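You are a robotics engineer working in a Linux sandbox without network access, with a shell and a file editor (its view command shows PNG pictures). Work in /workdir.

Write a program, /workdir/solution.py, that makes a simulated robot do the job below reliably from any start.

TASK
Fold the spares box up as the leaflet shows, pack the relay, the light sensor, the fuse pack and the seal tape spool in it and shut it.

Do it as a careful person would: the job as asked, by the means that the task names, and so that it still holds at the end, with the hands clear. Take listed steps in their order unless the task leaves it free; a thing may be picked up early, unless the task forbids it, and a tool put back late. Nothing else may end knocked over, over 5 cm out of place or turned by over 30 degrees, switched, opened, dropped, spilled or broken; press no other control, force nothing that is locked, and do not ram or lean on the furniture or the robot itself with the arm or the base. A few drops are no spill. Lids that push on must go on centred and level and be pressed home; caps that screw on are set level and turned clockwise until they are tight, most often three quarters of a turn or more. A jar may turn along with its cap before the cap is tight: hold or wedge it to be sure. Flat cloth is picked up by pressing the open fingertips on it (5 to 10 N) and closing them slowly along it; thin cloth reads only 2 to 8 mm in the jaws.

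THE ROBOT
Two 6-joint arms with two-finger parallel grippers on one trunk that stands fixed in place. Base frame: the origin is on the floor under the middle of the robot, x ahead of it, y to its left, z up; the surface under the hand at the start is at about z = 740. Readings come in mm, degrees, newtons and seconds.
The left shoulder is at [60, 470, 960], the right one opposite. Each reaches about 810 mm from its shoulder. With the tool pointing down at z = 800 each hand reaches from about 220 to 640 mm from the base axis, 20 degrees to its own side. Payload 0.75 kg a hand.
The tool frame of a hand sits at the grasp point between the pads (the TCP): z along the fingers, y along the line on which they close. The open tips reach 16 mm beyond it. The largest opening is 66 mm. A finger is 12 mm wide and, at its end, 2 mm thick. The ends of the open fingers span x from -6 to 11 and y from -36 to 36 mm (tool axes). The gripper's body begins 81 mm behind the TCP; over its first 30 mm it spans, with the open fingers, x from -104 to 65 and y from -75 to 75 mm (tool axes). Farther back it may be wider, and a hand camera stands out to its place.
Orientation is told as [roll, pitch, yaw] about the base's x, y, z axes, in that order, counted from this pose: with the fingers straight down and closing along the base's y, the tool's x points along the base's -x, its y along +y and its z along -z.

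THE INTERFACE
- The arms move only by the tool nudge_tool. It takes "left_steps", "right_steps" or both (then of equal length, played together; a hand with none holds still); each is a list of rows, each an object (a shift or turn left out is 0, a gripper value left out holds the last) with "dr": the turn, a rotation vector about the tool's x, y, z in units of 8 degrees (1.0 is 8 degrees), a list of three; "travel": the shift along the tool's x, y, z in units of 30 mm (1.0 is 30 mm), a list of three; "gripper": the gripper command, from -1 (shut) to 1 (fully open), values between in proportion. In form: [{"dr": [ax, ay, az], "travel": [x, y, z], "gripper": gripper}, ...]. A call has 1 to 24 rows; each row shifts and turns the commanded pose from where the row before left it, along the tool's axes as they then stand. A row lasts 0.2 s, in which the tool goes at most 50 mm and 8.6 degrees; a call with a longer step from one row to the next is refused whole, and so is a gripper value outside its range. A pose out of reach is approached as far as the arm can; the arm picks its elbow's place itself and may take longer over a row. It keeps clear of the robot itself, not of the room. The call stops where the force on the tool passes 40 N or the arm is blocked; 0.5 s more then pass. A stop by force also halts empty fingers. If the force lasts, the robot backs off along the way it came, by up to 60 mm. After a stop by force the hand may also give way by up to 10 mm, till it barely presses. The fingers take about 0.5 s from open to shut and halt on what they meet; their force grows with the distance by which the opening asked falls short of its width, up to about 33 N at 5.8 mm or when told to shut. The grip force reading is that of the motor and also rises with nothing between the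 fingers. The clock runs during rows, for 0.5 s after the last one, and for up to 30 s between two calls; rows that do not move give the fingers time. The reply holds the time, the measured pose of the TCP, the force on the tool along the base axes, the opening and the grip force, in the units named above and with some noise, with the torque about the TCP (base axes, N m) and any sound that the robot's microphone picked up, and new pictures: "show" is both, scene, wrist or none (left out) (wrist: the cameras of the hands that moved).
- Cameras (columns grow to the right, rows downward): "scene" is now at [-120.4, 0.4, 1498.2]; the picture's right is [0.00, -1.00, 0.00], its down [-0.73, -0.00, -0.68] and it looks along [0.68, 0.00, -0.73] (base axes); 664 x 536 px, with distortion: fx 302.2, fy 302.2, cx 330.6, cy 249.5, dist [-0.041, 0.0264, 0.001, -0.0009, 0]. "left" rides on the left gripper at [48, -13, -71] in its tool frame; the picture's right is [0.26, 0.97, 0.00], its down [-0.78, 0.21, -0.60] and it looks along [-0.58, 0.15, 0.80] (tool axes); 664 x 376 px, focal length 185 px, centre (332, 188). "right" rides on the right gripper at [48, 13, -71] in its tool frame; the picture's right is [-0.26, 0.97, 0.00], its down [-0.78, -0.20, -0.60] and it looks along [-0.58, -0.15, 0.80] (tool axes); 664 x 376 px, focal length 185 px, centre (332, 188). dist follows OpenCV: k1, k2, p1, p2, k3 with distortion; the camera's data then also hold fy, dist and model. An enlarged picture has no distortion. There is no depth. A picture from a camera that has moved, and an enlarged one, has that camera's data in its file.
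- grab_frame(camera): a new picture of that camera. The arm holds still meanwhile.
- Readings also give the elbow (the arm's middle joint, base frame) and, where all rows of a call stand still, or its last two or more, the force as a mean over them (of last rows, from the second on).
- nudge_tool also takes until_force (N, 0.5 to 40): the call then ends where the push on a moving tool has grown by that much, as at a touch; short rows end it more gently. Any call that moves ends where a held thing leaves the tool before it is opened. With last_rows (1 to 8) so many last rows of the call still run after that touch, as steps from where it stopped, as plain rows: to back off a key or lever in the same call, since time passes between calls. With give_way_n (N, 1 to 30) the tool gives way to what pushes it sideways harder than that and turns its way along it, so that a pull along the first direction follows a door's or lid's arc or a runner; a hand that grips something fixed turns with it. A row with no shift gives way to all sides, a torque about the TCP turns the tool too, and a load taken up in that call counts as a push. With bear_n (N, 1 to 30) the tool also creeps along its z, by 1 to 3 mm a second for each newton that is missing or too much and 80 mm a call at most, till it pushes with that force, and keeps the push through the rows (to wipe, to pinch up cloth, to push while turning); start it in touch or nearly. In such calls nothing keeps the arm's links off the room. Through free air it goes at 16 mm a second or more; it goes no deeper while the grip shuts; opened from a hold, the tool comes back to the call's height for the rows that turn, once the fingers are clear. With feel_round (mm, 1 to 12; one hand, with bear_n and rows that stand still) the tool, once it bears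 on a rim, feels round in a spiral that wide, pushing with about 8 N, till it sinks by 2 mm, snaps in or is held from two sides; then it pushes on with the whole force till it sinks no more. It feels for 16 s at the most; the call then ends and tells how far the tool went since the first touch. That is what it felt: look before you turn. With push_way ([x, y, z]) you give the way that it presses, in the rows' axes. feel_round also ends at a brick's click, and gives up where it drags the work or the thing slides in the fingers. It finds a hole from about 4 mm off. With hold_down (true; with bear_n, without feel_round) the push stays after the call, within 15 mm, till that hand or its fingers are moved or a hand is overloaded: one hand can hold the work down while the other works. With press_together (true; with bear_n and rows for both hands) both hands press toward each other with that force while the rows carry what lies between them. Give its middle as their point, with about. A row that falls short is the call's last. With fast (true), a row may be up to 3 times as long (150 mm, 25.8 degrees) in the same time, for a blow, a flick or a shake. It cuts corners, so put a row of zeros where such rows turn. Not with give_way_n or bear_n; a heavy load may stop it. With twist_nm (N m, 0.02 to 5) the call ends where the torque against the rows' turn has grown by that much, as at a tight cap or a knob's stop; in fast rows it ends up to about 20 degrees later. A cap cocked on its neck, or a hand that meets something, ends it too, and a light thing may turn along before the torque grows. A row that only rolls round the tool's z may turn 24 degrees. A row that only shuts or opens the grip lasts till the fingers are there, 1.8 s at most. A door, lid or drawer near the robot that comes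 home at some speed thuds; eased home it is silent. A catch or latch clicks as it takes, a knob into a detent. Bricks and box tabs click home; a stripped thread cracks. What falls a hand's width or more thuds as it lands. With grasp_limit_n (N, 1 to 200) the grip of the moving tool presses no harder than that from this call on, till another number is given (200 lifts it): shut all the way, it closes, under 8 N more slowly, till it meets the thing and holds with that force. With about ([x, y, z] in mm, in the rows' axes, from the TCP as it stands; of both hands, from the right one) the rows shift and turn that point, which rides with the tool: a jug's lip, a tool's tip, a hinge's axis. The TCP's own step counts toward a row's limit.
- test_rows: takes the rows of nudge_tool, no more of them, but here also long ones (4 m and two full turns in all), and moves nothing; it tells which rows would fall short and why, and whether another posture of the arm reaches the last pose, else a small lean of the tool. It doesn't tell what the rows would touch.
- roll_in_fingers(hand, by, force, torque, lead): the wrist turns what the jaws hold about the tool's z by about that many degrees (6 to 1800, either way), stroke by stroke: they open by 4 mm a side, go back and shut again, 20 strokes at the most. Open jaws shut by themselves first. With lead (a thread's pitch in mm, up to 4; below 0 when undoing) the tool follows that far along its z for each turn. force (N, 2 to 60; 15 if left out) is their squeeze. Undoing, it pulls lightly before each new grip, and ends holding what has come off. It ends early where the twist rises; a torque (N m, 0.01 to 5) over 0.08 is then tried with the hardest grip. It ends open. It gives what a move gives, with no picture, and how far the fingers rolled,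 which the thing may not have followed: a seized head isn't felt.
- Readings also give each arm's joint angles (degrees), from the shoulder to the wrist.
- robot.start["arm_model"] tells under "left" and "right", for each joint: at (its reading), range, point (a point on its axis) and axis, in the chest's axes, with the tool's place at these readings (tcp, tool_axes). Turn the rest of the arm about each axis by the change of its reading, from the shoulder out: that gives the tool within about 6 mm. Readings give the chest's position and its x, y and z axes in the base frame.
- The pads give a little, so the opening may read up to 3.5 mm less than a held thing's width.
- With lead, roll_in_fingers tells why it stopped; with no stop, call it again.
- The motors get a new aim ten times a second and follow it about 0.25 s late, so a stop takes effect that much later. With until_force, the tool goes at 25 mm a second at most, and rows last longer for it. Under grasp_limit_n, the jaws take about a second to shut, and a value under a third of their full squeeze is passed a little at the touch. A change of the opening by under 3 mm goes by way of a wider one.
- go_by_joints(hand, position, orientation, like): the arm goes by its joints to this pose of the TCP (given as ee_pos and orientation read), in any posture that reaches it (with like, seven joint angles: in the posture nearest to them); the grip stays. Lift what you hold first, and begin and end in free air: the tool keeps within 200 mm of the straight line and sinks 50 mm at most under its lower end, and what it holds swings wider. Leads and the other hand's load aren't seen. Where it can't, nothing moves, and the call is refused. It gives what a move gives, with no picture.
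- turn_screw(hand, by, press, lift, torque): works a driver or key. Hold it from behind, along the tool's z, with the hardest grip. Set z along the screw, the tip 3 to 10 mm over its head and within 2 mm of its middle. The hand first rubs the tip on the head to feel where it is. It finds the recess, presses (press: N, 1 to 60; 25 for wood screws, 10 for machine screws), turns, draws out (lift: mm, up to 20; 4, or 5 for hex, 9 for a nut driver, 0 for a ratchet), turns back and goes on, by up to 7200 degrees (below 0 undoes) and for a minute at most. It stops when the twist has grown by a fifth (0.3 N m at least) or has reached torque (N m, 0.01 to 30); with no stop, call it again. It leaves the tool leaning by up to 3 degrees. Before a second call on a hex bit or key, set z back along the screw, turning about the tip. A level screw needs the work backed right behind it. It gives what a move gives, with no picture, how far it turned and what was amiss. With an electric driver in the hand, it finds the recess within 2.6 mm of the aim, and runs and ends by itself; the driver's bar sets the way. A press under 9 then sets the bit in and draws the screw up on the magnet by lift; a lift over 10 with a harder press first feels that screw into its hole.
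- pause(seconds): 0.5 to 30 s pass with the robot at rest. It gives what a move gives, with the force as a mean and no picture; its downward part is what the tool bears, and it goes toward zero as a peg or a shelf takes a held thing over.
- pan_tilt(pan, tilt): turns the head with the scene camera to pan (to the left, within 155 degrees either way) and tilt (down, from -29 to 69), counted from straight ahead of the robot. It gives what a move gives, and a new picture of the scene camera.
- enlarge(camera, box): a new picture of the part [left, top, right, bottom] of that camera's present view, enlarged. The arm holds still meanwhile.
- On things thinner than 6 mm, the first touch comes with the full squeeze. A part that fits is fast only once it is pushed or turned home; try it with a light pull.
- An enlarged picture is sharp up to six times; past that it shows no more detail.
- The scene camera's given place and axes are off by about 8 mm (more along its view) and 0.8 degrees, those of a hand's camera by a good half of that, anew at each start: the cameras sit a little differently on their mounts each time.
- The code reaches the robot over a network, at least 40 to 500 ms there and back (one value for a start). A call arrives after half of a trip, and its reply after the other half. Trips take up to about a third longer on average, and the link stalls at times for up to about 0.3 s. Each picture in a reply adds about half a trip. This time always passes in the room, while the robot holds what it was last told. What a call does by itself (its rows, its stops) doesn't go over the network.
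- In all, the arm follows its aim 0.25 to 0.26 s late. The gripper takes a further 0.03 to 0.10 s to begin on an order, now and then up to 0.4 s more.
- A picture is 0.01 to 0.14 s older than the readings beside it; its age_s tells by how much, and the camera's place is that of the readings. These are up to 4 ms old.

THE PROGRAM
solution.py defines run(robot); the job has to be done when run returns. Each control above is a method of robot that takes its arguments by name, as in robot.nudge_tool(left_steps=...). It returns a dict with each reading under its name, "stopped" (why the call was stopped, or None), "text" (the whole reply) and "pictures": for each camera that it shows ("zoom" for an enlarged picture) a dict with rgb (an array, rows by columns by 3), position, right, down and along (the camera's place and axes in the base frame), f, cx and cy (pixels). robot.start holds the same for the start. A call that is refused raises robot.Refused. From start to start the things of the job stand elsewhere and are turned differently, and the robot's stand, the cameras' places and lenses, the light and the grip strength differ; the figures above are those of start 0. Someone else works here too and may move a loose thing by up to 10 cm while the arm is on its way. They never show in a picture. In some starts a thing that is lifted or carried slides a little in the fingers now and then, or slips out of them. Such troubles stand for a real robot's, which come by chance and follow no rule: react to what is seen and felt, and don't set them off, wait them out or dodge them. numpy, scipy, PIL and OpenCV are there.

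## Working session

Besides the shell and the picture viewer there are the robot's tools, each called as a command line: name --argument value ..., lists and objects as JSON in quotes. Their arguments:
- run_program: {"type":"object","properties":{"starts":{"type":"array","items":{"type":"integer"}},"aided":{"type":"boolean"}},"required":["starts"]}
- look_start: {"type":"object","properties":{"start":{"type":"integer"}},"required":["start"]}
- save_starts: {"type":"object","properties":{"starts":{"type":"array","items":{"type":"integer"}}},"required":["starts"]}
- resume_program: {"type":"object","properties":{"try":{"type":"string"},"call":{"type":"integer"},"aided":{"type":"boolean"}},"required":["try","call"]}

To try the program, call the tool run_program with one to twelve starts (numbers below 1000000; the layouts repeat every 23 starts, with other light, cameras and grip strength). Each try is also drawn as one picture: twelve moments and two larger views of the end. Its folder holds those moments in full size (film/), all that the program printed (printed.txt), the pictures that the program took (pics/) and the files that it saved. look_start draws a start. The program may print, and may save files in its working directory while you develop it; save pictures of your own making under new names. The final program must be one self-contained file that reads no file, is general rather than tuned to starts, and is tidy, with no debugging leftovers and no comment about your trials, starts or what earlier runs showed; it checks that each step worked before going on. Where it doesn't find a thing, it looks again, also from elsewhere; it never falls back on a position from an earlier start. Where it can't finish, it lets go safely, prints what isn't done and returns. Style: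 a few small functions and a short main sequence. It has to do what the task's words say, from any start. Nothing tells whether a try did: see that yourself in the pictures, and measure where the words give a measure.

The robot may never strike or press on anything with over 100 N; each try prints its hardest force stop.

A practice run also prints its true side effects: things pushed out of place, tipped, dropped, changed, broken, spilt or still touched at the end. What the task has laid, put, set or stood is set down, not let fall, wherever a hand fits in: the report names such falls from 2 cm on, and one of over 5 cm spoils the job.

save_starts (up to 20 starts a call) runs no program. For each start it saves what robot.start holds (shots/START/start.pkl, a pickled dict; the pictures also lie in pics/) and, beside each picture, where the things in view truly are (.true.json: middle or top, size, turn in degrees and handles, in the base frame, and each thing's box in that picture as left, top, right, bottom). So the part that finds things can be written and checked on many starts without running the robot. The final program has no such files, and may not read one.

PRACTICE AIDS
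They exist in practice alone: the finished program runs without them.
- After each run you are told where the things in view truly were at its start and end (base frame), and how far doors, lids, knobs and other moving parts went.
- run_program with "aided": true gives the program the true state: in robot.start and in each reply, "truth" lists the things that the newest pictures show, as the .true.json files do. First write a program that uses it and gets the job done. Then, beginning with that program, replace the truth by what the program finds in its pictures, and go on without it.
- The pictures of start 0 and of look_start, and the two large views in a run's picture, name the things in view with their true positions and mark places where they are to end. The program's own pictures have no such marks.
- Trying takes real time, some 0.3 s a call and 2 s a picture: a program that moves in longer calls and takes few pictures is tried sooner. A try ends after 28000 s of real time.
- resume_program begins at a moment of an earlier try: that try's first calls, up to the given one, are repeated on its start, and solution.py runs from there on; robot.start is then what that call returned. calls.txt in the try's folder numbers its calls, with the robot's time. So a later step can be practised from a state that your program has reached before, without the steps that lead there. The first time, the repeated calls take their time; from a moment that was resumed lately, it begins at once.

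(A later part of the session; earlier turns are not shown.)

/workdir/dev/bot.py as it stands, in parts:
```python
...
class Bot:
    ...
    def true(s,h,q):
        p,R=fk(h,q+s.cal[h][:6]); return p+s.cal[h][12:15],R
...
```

View /workdir/pics/m.png

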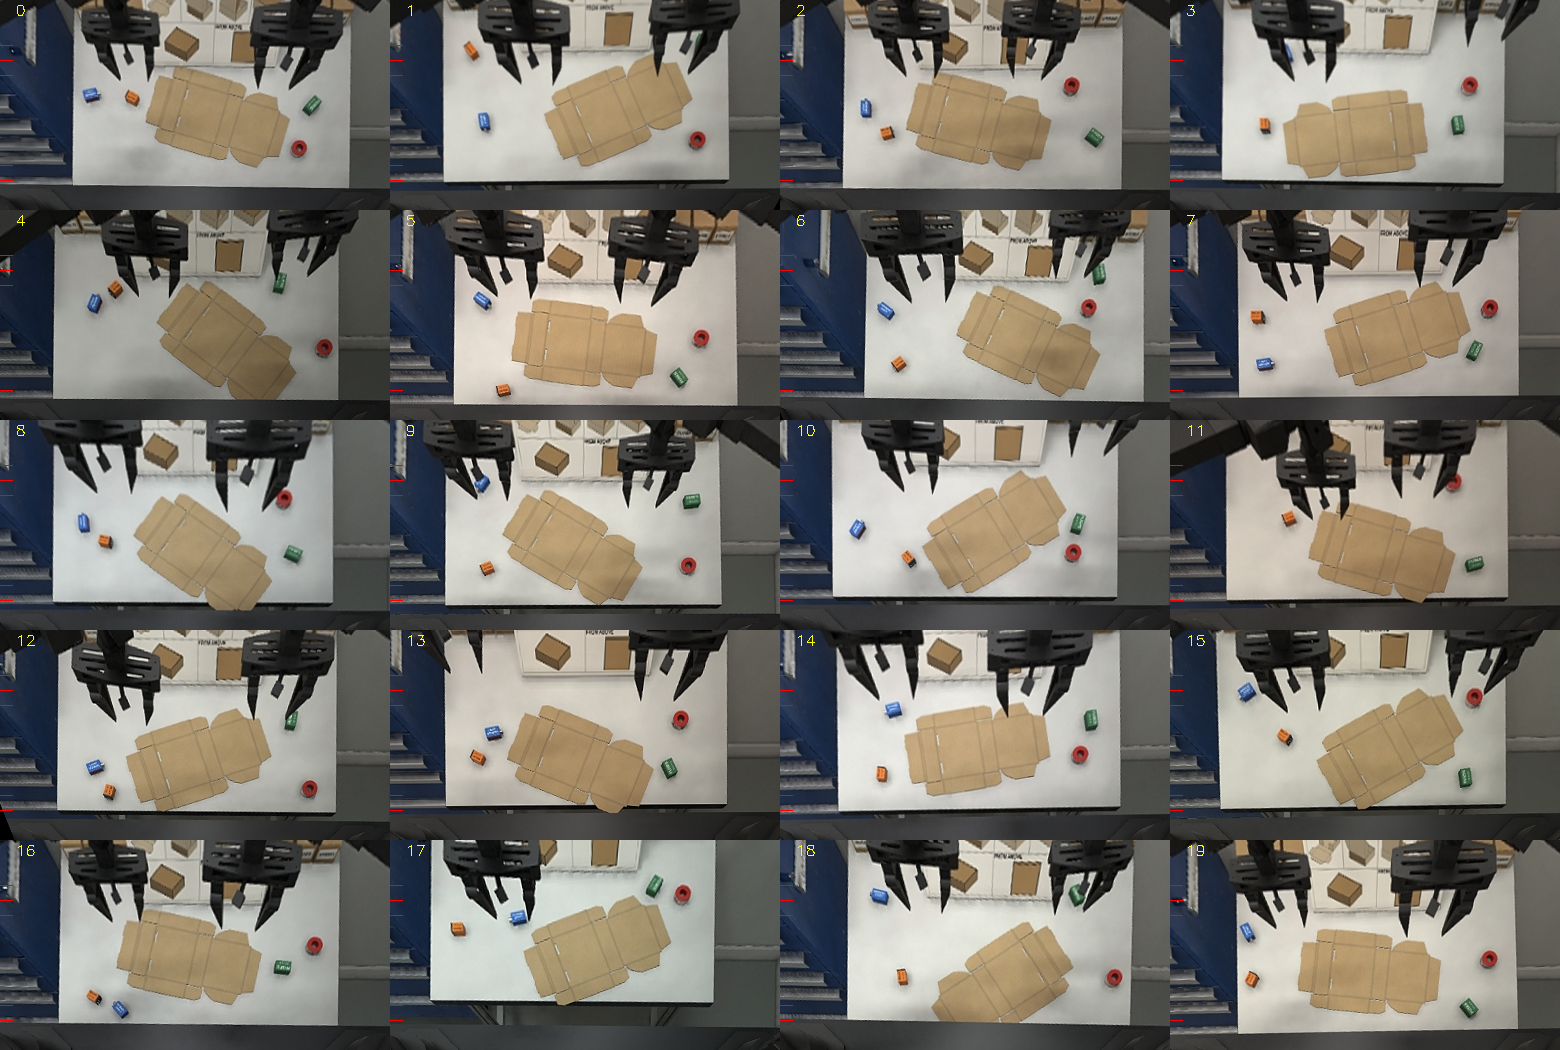

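```bash
cd /workdir; cat > col.py <<'E'
import pickle,json,numpy as np,cv2,glob
np.set_printoptions(precision=2,suppress=True,linewidth=200)
S={}; crops=[]; zs=set()
for n in list(range(20))+list(range(23,43)):
    s=pickle.load(open(f'shots/{n}/start.pkl','rb'))
    for cam in ('scene','left','right'):
        rgb=s['pictures'][cam]['rgb'].astype('f4'); b=rgb[...,2]; white=np.median(rgb[b>=np.percentile(b,90)],0); x=rgb/white
        hsv=cv2.cvtColor(x.astype('f4'),cv2.COLOR_RGB2HSV)
        for t in json.load(open(f'shots/{n}/pics/000_{cam}.true.json'))['things']:
            if t['name']=='spares box': zs.add(t['foot_top_z'][0])
            if t['name'] in('relay','light sensor','fuse pack','seal tape spool','spares box'):
                l,tp,r,bt=t['box']; h=hsv[tp:bt,l:r].reshape(-1,3); h=h[(h[:,1]>.3)&(h[:,2]>.15)]
                if len(h)>40:
                    h[:,0]=(h[:,0]+60)%360-60; S.setdefault((t['name'],cam=='scene'),[]).append(np.r_[np.percentile(h,[20,50,80],axis=0).T.ravel()])
                if cam!='scene' and t['name']!='spares box' and r-l>32 and len(h)>400:
                    cx,cy=(l+r)//2,(tp+bt)//2; c=s['pictures'][cam]['rgb'][max(cy-35,0):cy+35,max(cx-35,0):cx+35]
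                    crops.append((t['name'],cv2.resize(c,(175,175),interpolation=cv2.INTER_CUBIC)))
print(zs)
for k,v in sorted(S.items()): v=np.array(v); print(k,len(v),'\n  lo',np.percentile(v,3,0),'\n  hi',np.percentile(v,97,0))
rows=[[c for n,c in crops if n==k][:6] for k in ('relay','light sensor','fuse pack','seal tape spool')]
cv2.imwrite('pics/m.png',np.vstack([np.hstack(r+[np.zeros((175,175,3),'u1')]*(6-len(r))) for r in rows])[...,::-1])
E
python3 col.py
```

```text
Traceback (most recent call last):
  File "/workdir/col.py", line 12, in <module>
    l,tp,r,bt=t['box']; h=hsv[tp:bt,l:r].reshape(-1,3); h=h[(h[:,1]>.3)&(h[:,2]>.15)]
              ~^^^^^^^
KeyError: 'box'
```

View /workdir/pics/m.png

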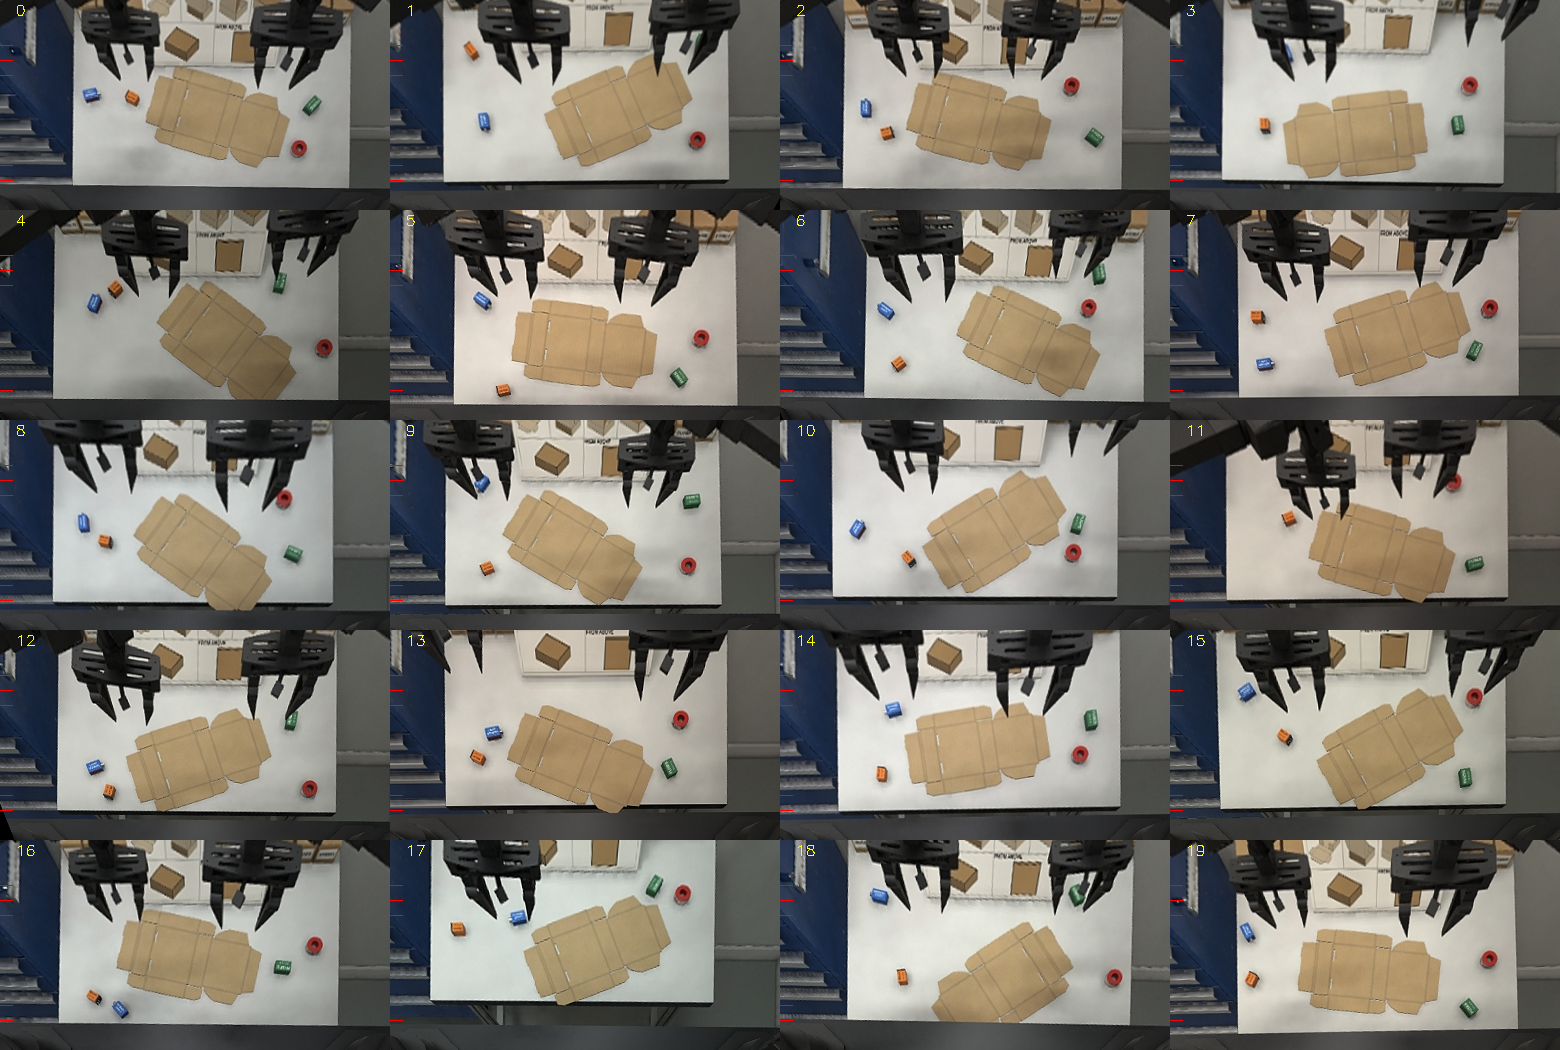

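```bash
cd /workdir; ls; wc -l dev/*.py *.py; cat mk.sh; cat dev/lib.py dev/kin.py
```

```text
an1.py
an2.py
an3.py
an4.py
an5.py
an6.py
an7.py
an8.py
an9.py
col.py
dev
ears.pkl
geo.py
h.pkl
held.pkl
home.pkl
locked.pkl
log.pkl
mk.sh
mock.py
mont.py
ov.py
pics
pnp.pkl
raised.pkl
rect.py
runs
s19.pkl
s19b.pkl
shots
sides.pkl
solution.py
start0
top.py
wings.pkl
     33 dev/base0.py
    145 dev/bot.py
     20 dev/e1.py
     16 dev/e10.py
     15 dev/e11.py
     22 dev/e12.py
     12 dev/e13.py
      3 dev/e14.py
     10 dev/e15.py
      4 dev/e16.py
     18 dev/e17.py
      3 dev/e18.py
     11 dev/e19.py
     26 dev/e2.py
      8 dev/e20.py
      7 dev/e21.py
     22 dev/e3.py
     23 dev/e4.py
      6 dev/e5.py
     21 dev/e6.py
     16 dev/e7.py
     17 dev/e8.py
      9 dev/e9.py
    176 dev/fold.py
     23 dev/kin.py
     25 dev/lib.py
     36 dev/vis.py
     10 an1.py
     30 an2.py
     27 an3.py
      6 an4.py
     19 an5.py
      8 an6.py
      6 an7.py
     17 an8.py
      5 an9.py
     21 col.py
     20 geo.py
     59 mock.py
     19 mont.py
     17 ov.py
     14 rect.py
    414 solution.py
     12 top.py
   1431 total
#!/bin/bash
# mk.sh experiment [state.pkl]
cd /workdir
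cat dev/lib.py dev/kin.py dev/vis.py dev/bot.py dev/fold.py > solution.py
if [ -n "$2" ]; then python3 -c "
import base64;print('import base64\nSTATE=pickle.loads(base64.b64decode(%r))'%base64.b64encode(open('$2','rb').read()))" >> solution.py; fi
cat dev/$1.py >> solution.py
import numpy as np, pickle, cv2
from scipy.spatial.transform import Rotation as Rot
np.set_printoptions(precision=1, suppress=True, linewidth=200)
R0=np.diag([-1.,1,-1])
HANDS=('left','right')
def ori(o): return Rot.from_euler('xyz',o,degrees=True).as_matrix()@R0
def rpy(R): return Rot.from_matrix(R@R0).as_euler('xyz',degrees=True)
def Rz(a):
    c,s=np.cos(np.radians(a)),np.sin(np.radians(a)); return np.array([[c,-s,0],[s,c,0],[0,0,1]])
def Ry(a):
    c,s=np.cos(np.radians(a)),np.sin(np.radians(a)); return np.array([[c,0,s],[0,1,0],[-s,0,c]])
def Rx(a):
    c,s=np.cos(np.radians(a)),np.sin(np.radians(a)); return np.array([[1,0,0],[0,c,-s],[0,s,c]])
def V(*a): return np.array(a,float)
def rotv(v): return Rot.from_rotvec(v,degrees=True).as_matrix()
def vrot(R): return Rot.from_matrix(R).as_rotvec(degrees=True)
def aim(z,x):
    z=np.array(z,float); z/=np.linalg.norm(z); x=np.array(x,float); x=x-z*(x@z); x/=np.linalg.norm(x)
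    return np.stack([x,np.cross(z,x),z],1)
def lean(az,tilt,roll=0):
    "fingers lean towards azimuth az by tilt; roll 0: jaws close level, camera underneath"
    return Rz(az)@Ry(-tilt)@R0@Rz(roll)
def proj(c,P):
    d=np.array(P)-c['position']; z=d@c['along']
    return np.stack([d@c['right']/z*c['f']+c['cx'],d@c['down']/z*c['f']+c['cy']],-1)
SH={'left':V(60,470,960),'right':V(60,-470,960)}
SG={'left':V(-1,1,1,-1,1,-1),'right':np.ones(6)}
LO=V(-175,-104,2,-175,-105,-175); HI=V(175,70,178,175,126,175)
def joints(h,r): return np.delete(r[h+'_joint angles'],2)*SG[h]
def frames(h,q):
    A=Rz(q[0]); U=A@Ry(q[1]); F=U@Ry(q[2]); G=F@Rz(q[3]); H=G@Ry(q[4]); R=H@Rz(q[5])
    e=SH[h]+U@V(59.55,0,300); w=e+F[:,2]*300
    return [SH[h],SH[h],e,w,w,w],[A[:,2],A[:,1],A[:,1],F[:,2],G[:,1],R[:,2]],R
def fk(h,q,ext=16):
    P,_,R=frames(h,q); return P[3]+R[:,2]*(200+ext),R
def ik(h,p,R,near=None,ext=16):
    w=p-R[:,2]*(200+ext)-SH[h]; az=np.degrees(np.arctan2(w[1],w[0])); r=np.hypot(w[0],w[1]); d=np.linalg.norm(w)
    a=np.hypot(59.55,300)
    if d>a+300: return None
    el=np.degrees(np.arctan2(r,w[2])); up=el-np.degrees(np.arccos((a*a+d*d-300**2)/(2*a*d))); fo=el+np.degrees(np.arccos((300**2+d*d-a*a)/(600*d)))
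    q1=up-np.degrees(np.arctan2(59.55,300)); M=(Rz(az)@Ry(fo)).T@R
    b=np.degrees(np.arccos(np.clip(M[2,2],-1,1))); al=np.degrees(np.arctan2(M[1,2],M[0,2])); ga=np.degrees(np.arctan2(M[2,1],-M[2,0]))
    wr=lambda x:(x+180)%360-180
    c=[V(az,q1,fo-q1,al,b,ga),V(az,q1,fo-q1,wr(al+180),-b,wr(ga+180))]
    return c[0] if near is None else min(c,key=lambda q:np.abs(q-near).sum())
def jac(h,q,ext=16):
    P,A,R=frames(h,q); t=P[3]+R[:,2]*(200+ext)
    return np.array([np.r_[np.cross(a,t-p),a] for p,a in zip(P,A)]).T
```

```bash
cd /workdir; cat dev/bot.py dev/vis.py
```

```text
TIP=V(0,0,16)
def lag(h,q,d):
    P,A,R=frames(h,q); a,b=np.sin(np.radians([q[1]+11.2,q[1]+q[2]])); t=[np.cross(R[:,2],[0,0,-1])@x for x in A]
    sag=V(0,.63*a+.78*b+.22*t[1],.59*b+.2*t[1],.4*t[3],.4*t[4],0)
    return sag-V(.2,.4+.5*a,.47,.18,.17,.24)*d
GIVE=V(.9,.3,.3,1.5,.5,4)
Z3=np.zeros(3)
class Bot:
    def __init__(s,robot,state=None):
        s.r=robot; s.last=robot.start; s.quiet=False; s.log=[]
        s.cal={h:np.zeros(15) for h in HANDS}; s.cam=robot.start['pictures'].get('scene')
        s.bias={h:np.zeros(6) for h in HANDS}; s.dirn={h:np.zeros(6) for h in HANDS}; s.des={}; s.cmd={}; s.goal={}; s.F={h:Z3 for h in HANDS}
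        for h in HANDS: s.resync(h)
        if state: s.__dict__.update(state)
    def save(s,name='state'):
        pickle.dump({k:v for k,v in s.__dict__.items() if k not in('r','last','log')},open(name+'.pkl','wb')); pickle.dump(s.log,open('log.pkl','wb')); print('SAVED',name,s.last['t'])
    def read(s,h):
        R=ori(s.last[h+'_orientation']); p=np.array(s.last[h+'_ee_pos'])+R@TIP; q=joints(h,s.last)
        for i in range(2):
            p1,R1=fk(h,q); J=jac(h,q)*np.pi/180; J[3:]*=150
            q=q+np.linalg.solve(J.T@J+np.eye(6)*.05,J.T@np.r_[p-p1,np.radians(vrot(R@R1.T))*150])
        return q
    def resync(s,h):
        q=s.read(h); s.cmd[h]=fk(h,q); s.des[h]=q; s.dirn[h]=np.zeros(6); s.goal[h]=s.true(h,q); s.F[h]=Z3
    def true(s,h,q):
        p,R=fk(h,q+s.cal[h][:6]); return p+s.cal[h][12:15],R
    def pose(s,h): return s.true(h,s.read(h))
    def solve(s,h,p,R,near=None):
        q=ik(h,p-s.cal[h][12:15],R,near)
        if q is None: raise Exception(f'{h} out of reach {p}')
        q=q-s.cal[h][:6]
        if (q<LO+2).any() or (q>HI-2).any(): raise Exception(f'{h} joint limit {q} {p}')
        return q
    def sync(s,h,p,R,near=None):
        q=s.solve(h,p,R,near); p,R=fk(h,q-lag(h,q,0)); s.F[h]=Z3; s.dirn[h]=np.zeros(6)
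        s.last=s.r.go_by_joints(hand=h,position=list(p-R@TIP),orientation=list(rpy(R)),like=list(np.insert(q*SG[h],2,0)))
        s.cmd[h]=(p,R); s.des[h]=q; s.goal[h]=s.true(h,q)
    def move(s,step=25,turn=6,grip=None,hold=0,free=False,comp=True,**kw):
        ways={h:kw.pop(h) for h in HANDS if h in kw}; qs={h:[] for h in ways}; Fs={h:[] for h in ways}
        for k in range(len(next(iter(ways.values())))):
            n=1; a={}; b={}
            for h in ways:
                a[h]=qs[h][-1] if qs[h] else s.des[h]; p,R=s.true(h,a[h]); P,Q=ways[h][k][:2]; F=(*ways[h][k],Z3)[2]; n=max(n,np.linalg.norm(F-s.F[h])/6); b[h]=s.solve(h,P,Q,(None if free is True else free) if free is not False else a[h])
                n=max(n,np.linalg.norm(P-p)/step,np.linalg.norm(vrot(R.T@Q))/turn)
                if free is not False:
                    F=[fk(h,a[h]+(b[h]-a[h])*t) for t in np.linspace(0,1,9)]
                    n=max(n,*[8*max(np.linalg.norm(f[0]-g[0])/step,np.linalg.norm(vrot(f[1].T@g[1]))/turn) for f,g in zip(F,F[1:])])
            n=int(np.ceil(n-1e-6))
            for h in ways:
                p,R=s.true(h,a[h]); P,Q=s.goal[h]=ways[h][k][:2]; q=a[h]; F0=s.F[h]; F=s.F[h]=(*ways[h][k],Z3)[2]
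                for t in np.arange(1,n+1)/n:
                    q=a[h]+(b[h]-a[h])*t if free is not False else s.solve(h,p+(P-p)*t,R@rotv(vrot(R.T@Q)*t),q)
                    qs[h].append(q); Fs[h].append(F0+(F-F0)*t)
        rows={h:[] for h in ways}
        for h in ways:
            for i,(q,F) in enumerate(zip(qs[h],Fs[h])):
                if comp: s.dirn[h]=np.clip(s.dirn[h]+(q-s.des[h])/.12,-1,1)
                s.des[h]=q; P,Q=fk(h,q+s.bias[h]-lag(h,q,s.dirn[h])+GIVE*(jac(h,q)[:3].T@F)/1000); p,R=s.cmd[h]; s.cmd[h]=(P,Q)
                row={'travel':list(R.T@(P-p-(Q-R)@TIP)/30),'dr':list(vrot(R.T@Q)/8)}
                g=grip.get(h) if isinstance(grip,dict) else grip
                if isinstance(g,tuple): m=max(1,int(abs(g[1]-g[0])*10)); g=g[0]+(g[1]-g[0])*np.ceil(m*(i+1)/len(qs[h])-.5)/m
                if g is not None: row['gripper']=g
                rows[h].append(row)
            rows[h]+=[{}]*hold
        for i in range(0,len(rows[h]),24):
            s.last=s.r.nudge_tool(**{h+'_steps':rows[h][i:i+24] for h in rows},**kw)
            for l in s.last['text'].split('\n'):
                if not l.startswith(('t:','left_','right_','chest','head','left joints','right joints','stops so')): print('  NOTE',l[:200])
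            if s.last['stopped']:
                for h in rows: s.resync(h)
                raise Exception('stopped')
        for h in rows: s.log.append(dict(h=h,q=s.read(h),cmd=ik(h,*s.cmd[h],near=s.des[h]),dirn=s.dirn[h],des=s.des[h],F=s.last.get(h+'_mean force',s.last[h+'_contact_force']),T=s.last[h+'_wrist_torque'],hold=hold))
        if not s.quiet: s.rep(*rows)
    def settle(s,*hs,n=3,tol=1.2):
        q=s.quiet; s.quiet=True
        for i in range(n):
            if max(np.linalg.norm(s.goal[h][0]-s.pose(h)[0]) for h in hs)<tol: break
            for h in hs: s.bias[h]=s.bias[h]+s.des[h]-s.read(h)
            s.move(**{h:[s.goal[h]] for h in hs},hold=1)
        s.quiet=q
        if not q: s.rep(*hs)
    def rep(s,*hs):
        o=f"t={s.last['t']:.0f} "
        for h in hs:
            p,R=s.pose(h); q,Q=s.goal[h]
            try: c,B=s.box()
            except Exception: c,B=V(0,0,0),np.eye(3)
            o+=f"{h[0].upper()}{B.T@(p-c)} e{(B.T@(p-q)).round().astype(int)} F{(B.T@s.last[h+'_contact_force']).round().astype(int)} "
        print(' '.join((o+s.ang()).split()))
    def truth(s): return {t['name'].replace('spares box ',''):t for t in s.last.get('truth',[])}
    def ang(s):
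        T=s.truth(); b=T.get('spares box')
        return (f"box {[int(v) for v in b['centre'][:2]]} {b['yaw']:.0f} {'t%d'%b['tilt'] if b['tilt'] else ''} " if b else '')+' '.join(sorted(''.join(w[0] for w in n.split())+f":{t['now']:.0f}" for n,t in T.items() if abs(t.get('now',0))>1))
    def box(s):
        b=s.truth()['spares box']; c=V(b['centre'][0],b['centre'][1],740); return c+getattr(s,'off',0),Rz(b['yaw']+getattr(s,'dyaw',0))
    def zoom(s,P,w=70):
        x,y=proj(s.cam,P); return s.r.enlarge(camera='scene',box=[int(x-w),int(y-w*.8),int(x+w),int(y+w*.8)])
    def camera(s,h,c,cal=None):
        cal=s.cal[h] if cal is None else cal
        p,R=fk(h,c['q']+cal[:6]); return p+cal[12:15]+R@(c['o']+cal[6:9]),R@rotv(cal[9:12])@c['C']
    def snap(s,h,box=None):
        r=s.r.grab_frame(camera=h) if box is None else s.r.enlarge(camera=h,box=box); c=r['pictures'][h if box is None else 'zoom']
        if 'truth' in r: s.last=dict(s.last,truth=r['truth'])
        c['q']=s.read(h); p,R=fk(h,c['q']); c['o']=R.T@(c['position']-p); c['C']=R.T@camera_axes(c); return c
PARK={'left':(V(300,330,1000),ori([0,0,0])),'right':(V(300,-330,1000),ori([0,0,0]))}
def calibrate(b,c,B):
    obs=[]; mid=c+B@V(0,50,0); yaw0=np.degrees(np.arctan2(B[1,0],B[0,0])); c0=c.copy()
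    for h,s in (('left',-1),('right',1)):
        for az,tilt,roll,back,z in ((50,10,0,90,190),(10,25,0,90,150),(95,25,0,100,130),(60,25,-90,20,140),(100,40,-60,90,110),(50,25,70,60,150),(20,35,110,60,110),(50,40,150,110,110),(60,30,0,130,90)):
            R=lean(s*az,tilt,s*roll); d=R@V(-.15,-s*.1,1)
            p=mid+V(0,0,z)-V(d[0],d[1],0)/np.hypot(d[0],d[1])*back
            for k in range(20):
                q=ik(h,p,R)
                if q is not None and q[2]>30 and q[1]<60: break
                p=p+(SH[h]-p)*V(.03,.03,0)
            if q[4]<10 or abs(q[5])>165: print('skip',h,az,q); continue
            b.move(**{h:[(p,R)]},free=True,step=35,hold=2); k=b.snap(h); pc,C=b.camera(h,k); d={}
            r=fit_blank(k,C.T@B,C.T@(c-pc),dbg=d)
            if r and r[2]>70 and r[2]>.8*r[3]:
                del k['rgb']; obs.append((h,k,r[0],r[1],np.linalg.cholesky(np.linalg.inv(d['cov']*.3+np.eye(6)*.3)).T))
            else: print('bad',h,az,tilt,roll,r and r[2:])
        b.move(**{h:[PARK[h]]},free=True,step=35)
    sig=np.tile([1,1,1,3,2,3,4,4,4,.4,.4,.4,2,2,2],2)
    def f(x):
        out=[x[:30]/sig]; c=c0+V(x[30],x[31],0); B=Rz(yaw0+x[32])
        for h,k,R,t,W in obs:
            pc,C=b.camera(h,k,x[:15] if h=='left' else x[15:30])
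            out.append(W@np.r_[np.radians(vrot(C.T@B@R.T))*300,C.T@(c-pc)-t])
        return np.concatenate(out)
    sol=least_squares(f,np.zeros(33),loss='soft_l1'); x=sol.x
    print('cal',len(obs),round(sol.cost),x[:15],x[15:30],x[30:])
    b.cal={'left':x[:15],'right':x[15:30]}; b.obs=obs; b.off=V(x[30],x[31],0); b.dyaw=x[32]
    return c0+V(x[30],x[31],0),Rz(yaw0+x[32])
def yaw_of(B): return np.degrees(np.arctan2(B[1,0],B[0,0]))
def drag(b,c1,yaw1):
    c,B=b.box(); y0=yaw_of(B); dy=(yaw1-y0+180)%360-180
    L=lean(-55,30); R=lean(55,30); pts={'left':V(0,-50,0),'right':V(0,160,0)}; O={'left':L,'right':R}
    def at(t,w): return {h:(c+(c1-c)*t+Rz(y0+dy*t)@pts[h]+V(0,0,w),Rz(dy*(t-.5))@O[h]) for h in HANDS}
    way=lambda *a:{h:[at(*k)[h] for k in a] for h in HANDS}
    b.move(**way((0,90)),grip=-1,free=True); b.move(**way((0,16))); b.settle(*HANDS)
    b.move(**way((0,0)),step=6); b.move(**way(*[(t,0) for t in np.linspace(0,1,5)]),step=10,hold=1); b.move(**way((1,20),(1,90)),step=15)

def finger(P,R,side=0,gap=66,low=None):
    "tool pose that puts the lowest corner of a finger's inner tip edge at P"
    return P-R@V((11 if R[2,0]<0 else -1) if low is None else low,side*gap/2,0),R
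from scipy.optimize import least_squares
from scipy.ndimage import map_coordinates
HALF=[(0,-173.7),(31,-173.7),(32,-176.8),(63,-176.8),(64,-173.7),(81,-173.7),(83.7,-126.4),(83.7,-119.6),(87.5,-119.6),(90.5,-128.5),(122,-128.5),(132.5,-109.7),(132.5,-68.2),(134.6,-68.2),
 (134.6,68.2),(132.5,68.2),(132.5,103.4),(122,123),(90.5,123),(87.5,119.6),(83,119.6),(83,126.4),(95,132),(109,148),(122,171),(122,229.7),(83,245),(83,252.7),(76.8,252.7),(65.7,291.7),(0,291.7)]
OUT=np.array(HALF+[(-u,v) for u,v in HALF[-2:0:-1]])
def edge_points(poly=OUT,gap=4):
    P=[];N=[];I=[]
    for i,(a,b) in enumerate(zip(poly,np.roll(poly,-1,0))):
        L=np.linalg.norm(b-a)
        if L<15 or (abs(a[0])<110 and abs(b[0])<110 and 125<a[1]<172) or (125<min(a[1],b[1])<170): continue
        t=(b-a)/L
        for s in np.arange(3,L-2.9,gap): P.append(np.r_[a+t*s,3]);N.append([t[1],-t[0],0]);I.append(i)
    return np.array(P),np.array(N),np.array(I)
def camera_axes(c): return np.stack([c['right'],c['down'],c['along']],1)
def fit_blank(c,R,t,reaches=(30,15,8,4,3),dbg=None):
    "R,t: box -> camera"
    rgb=c['rgb'].astype(np.float32); ch=cv2.GaussianBlur(rgb[...,0]-rgb[...,2],(0,0),.8); lum=rgb.mean(2); H,W=ch.shape
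    P,N,I=edge_points()
    def pr(X,R,t):
        Y=X@R.T+t; z=np.maximum(Y[:,2:],1); return Y[:,:2]/z*c['f']+[c['cx'],c['cy']]
    for reach in reaches:
        a=pr(P,R,t); T=pr(P+np.cross(N,[0,0,1]),R,t)-a; n=np.stack([T[:,1],-T[:,0]],1); n/=np.linalg.norm(n,axis=1)[:,None]+1e-9
        n*=np.sign(((pr(P+N,R,t)-a)*n).sum(1))[:,None]
        s=np.arange(-reach-2,reach+2.1,.5); X=a[:,None]+s[None,:,None]*n[:,None]
        pro=map_coordinates(ch,[X[...,1],X[...,0]],order=1,mode='nearest'); g=pro[:,:-4]-pro[:,4:]
        k=g[:,1:-1].argmax(1)+1; r=np.arange(len(P)); g0,g1,g2=g[r,k-1],g[r,k],g[r,k+1]
        off=s[k+2]+.5*np.clip(.5*(g0-g2)/np.minimum(g0-2*g1+g2,-1e-6),-1,1); E=a+off[:,None]*n
        o=E+n*7; out=map_coordinates(lum,[o[:,1],o[:,0]],order=1,mode='nearest'); i_=E-n*3; inn=map_coordinates(lum,[i_[:,1],i_[:,0]],order=1,mode='nearest')
        ok=(g1>12)&(out>inn*.8)&(E[:,0]>3)&(E[:,1]>3)&(E[:,0]<W-4)&(E[:,1]<H-4)
        if ok.sum()<30: return None
        f=lambda x:((pr(P[ok],Rot.from_rotvec(x[:3]/300).as_matrix()@R,t+x[3:])-E[ok])*n[ok]).sum(1)
        sol=least_squares(lambda x:np.r_[f(x),x*.02],np.zeros(6),loss='cauchy',f_scale=reach/6)
        x=sol.x; res=f(x); R=Rot.from_rotvec(x[:3]/300).as_matrix()@R; t=t+x[3:]
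    if dbg is not None:
        dbg.update(I=I[ok],res=res,scale=np.abs(((pr(P+N,R,t)-pr(P,R,t))*n).sum(1))[ok],E=E[ok],a=pr(P,R,t),cov=np.linalg.inv(sol.jac.T@sol.jac))
    return R,t,int((np.abs(res)<1).sum()),int(ok.sum())
```

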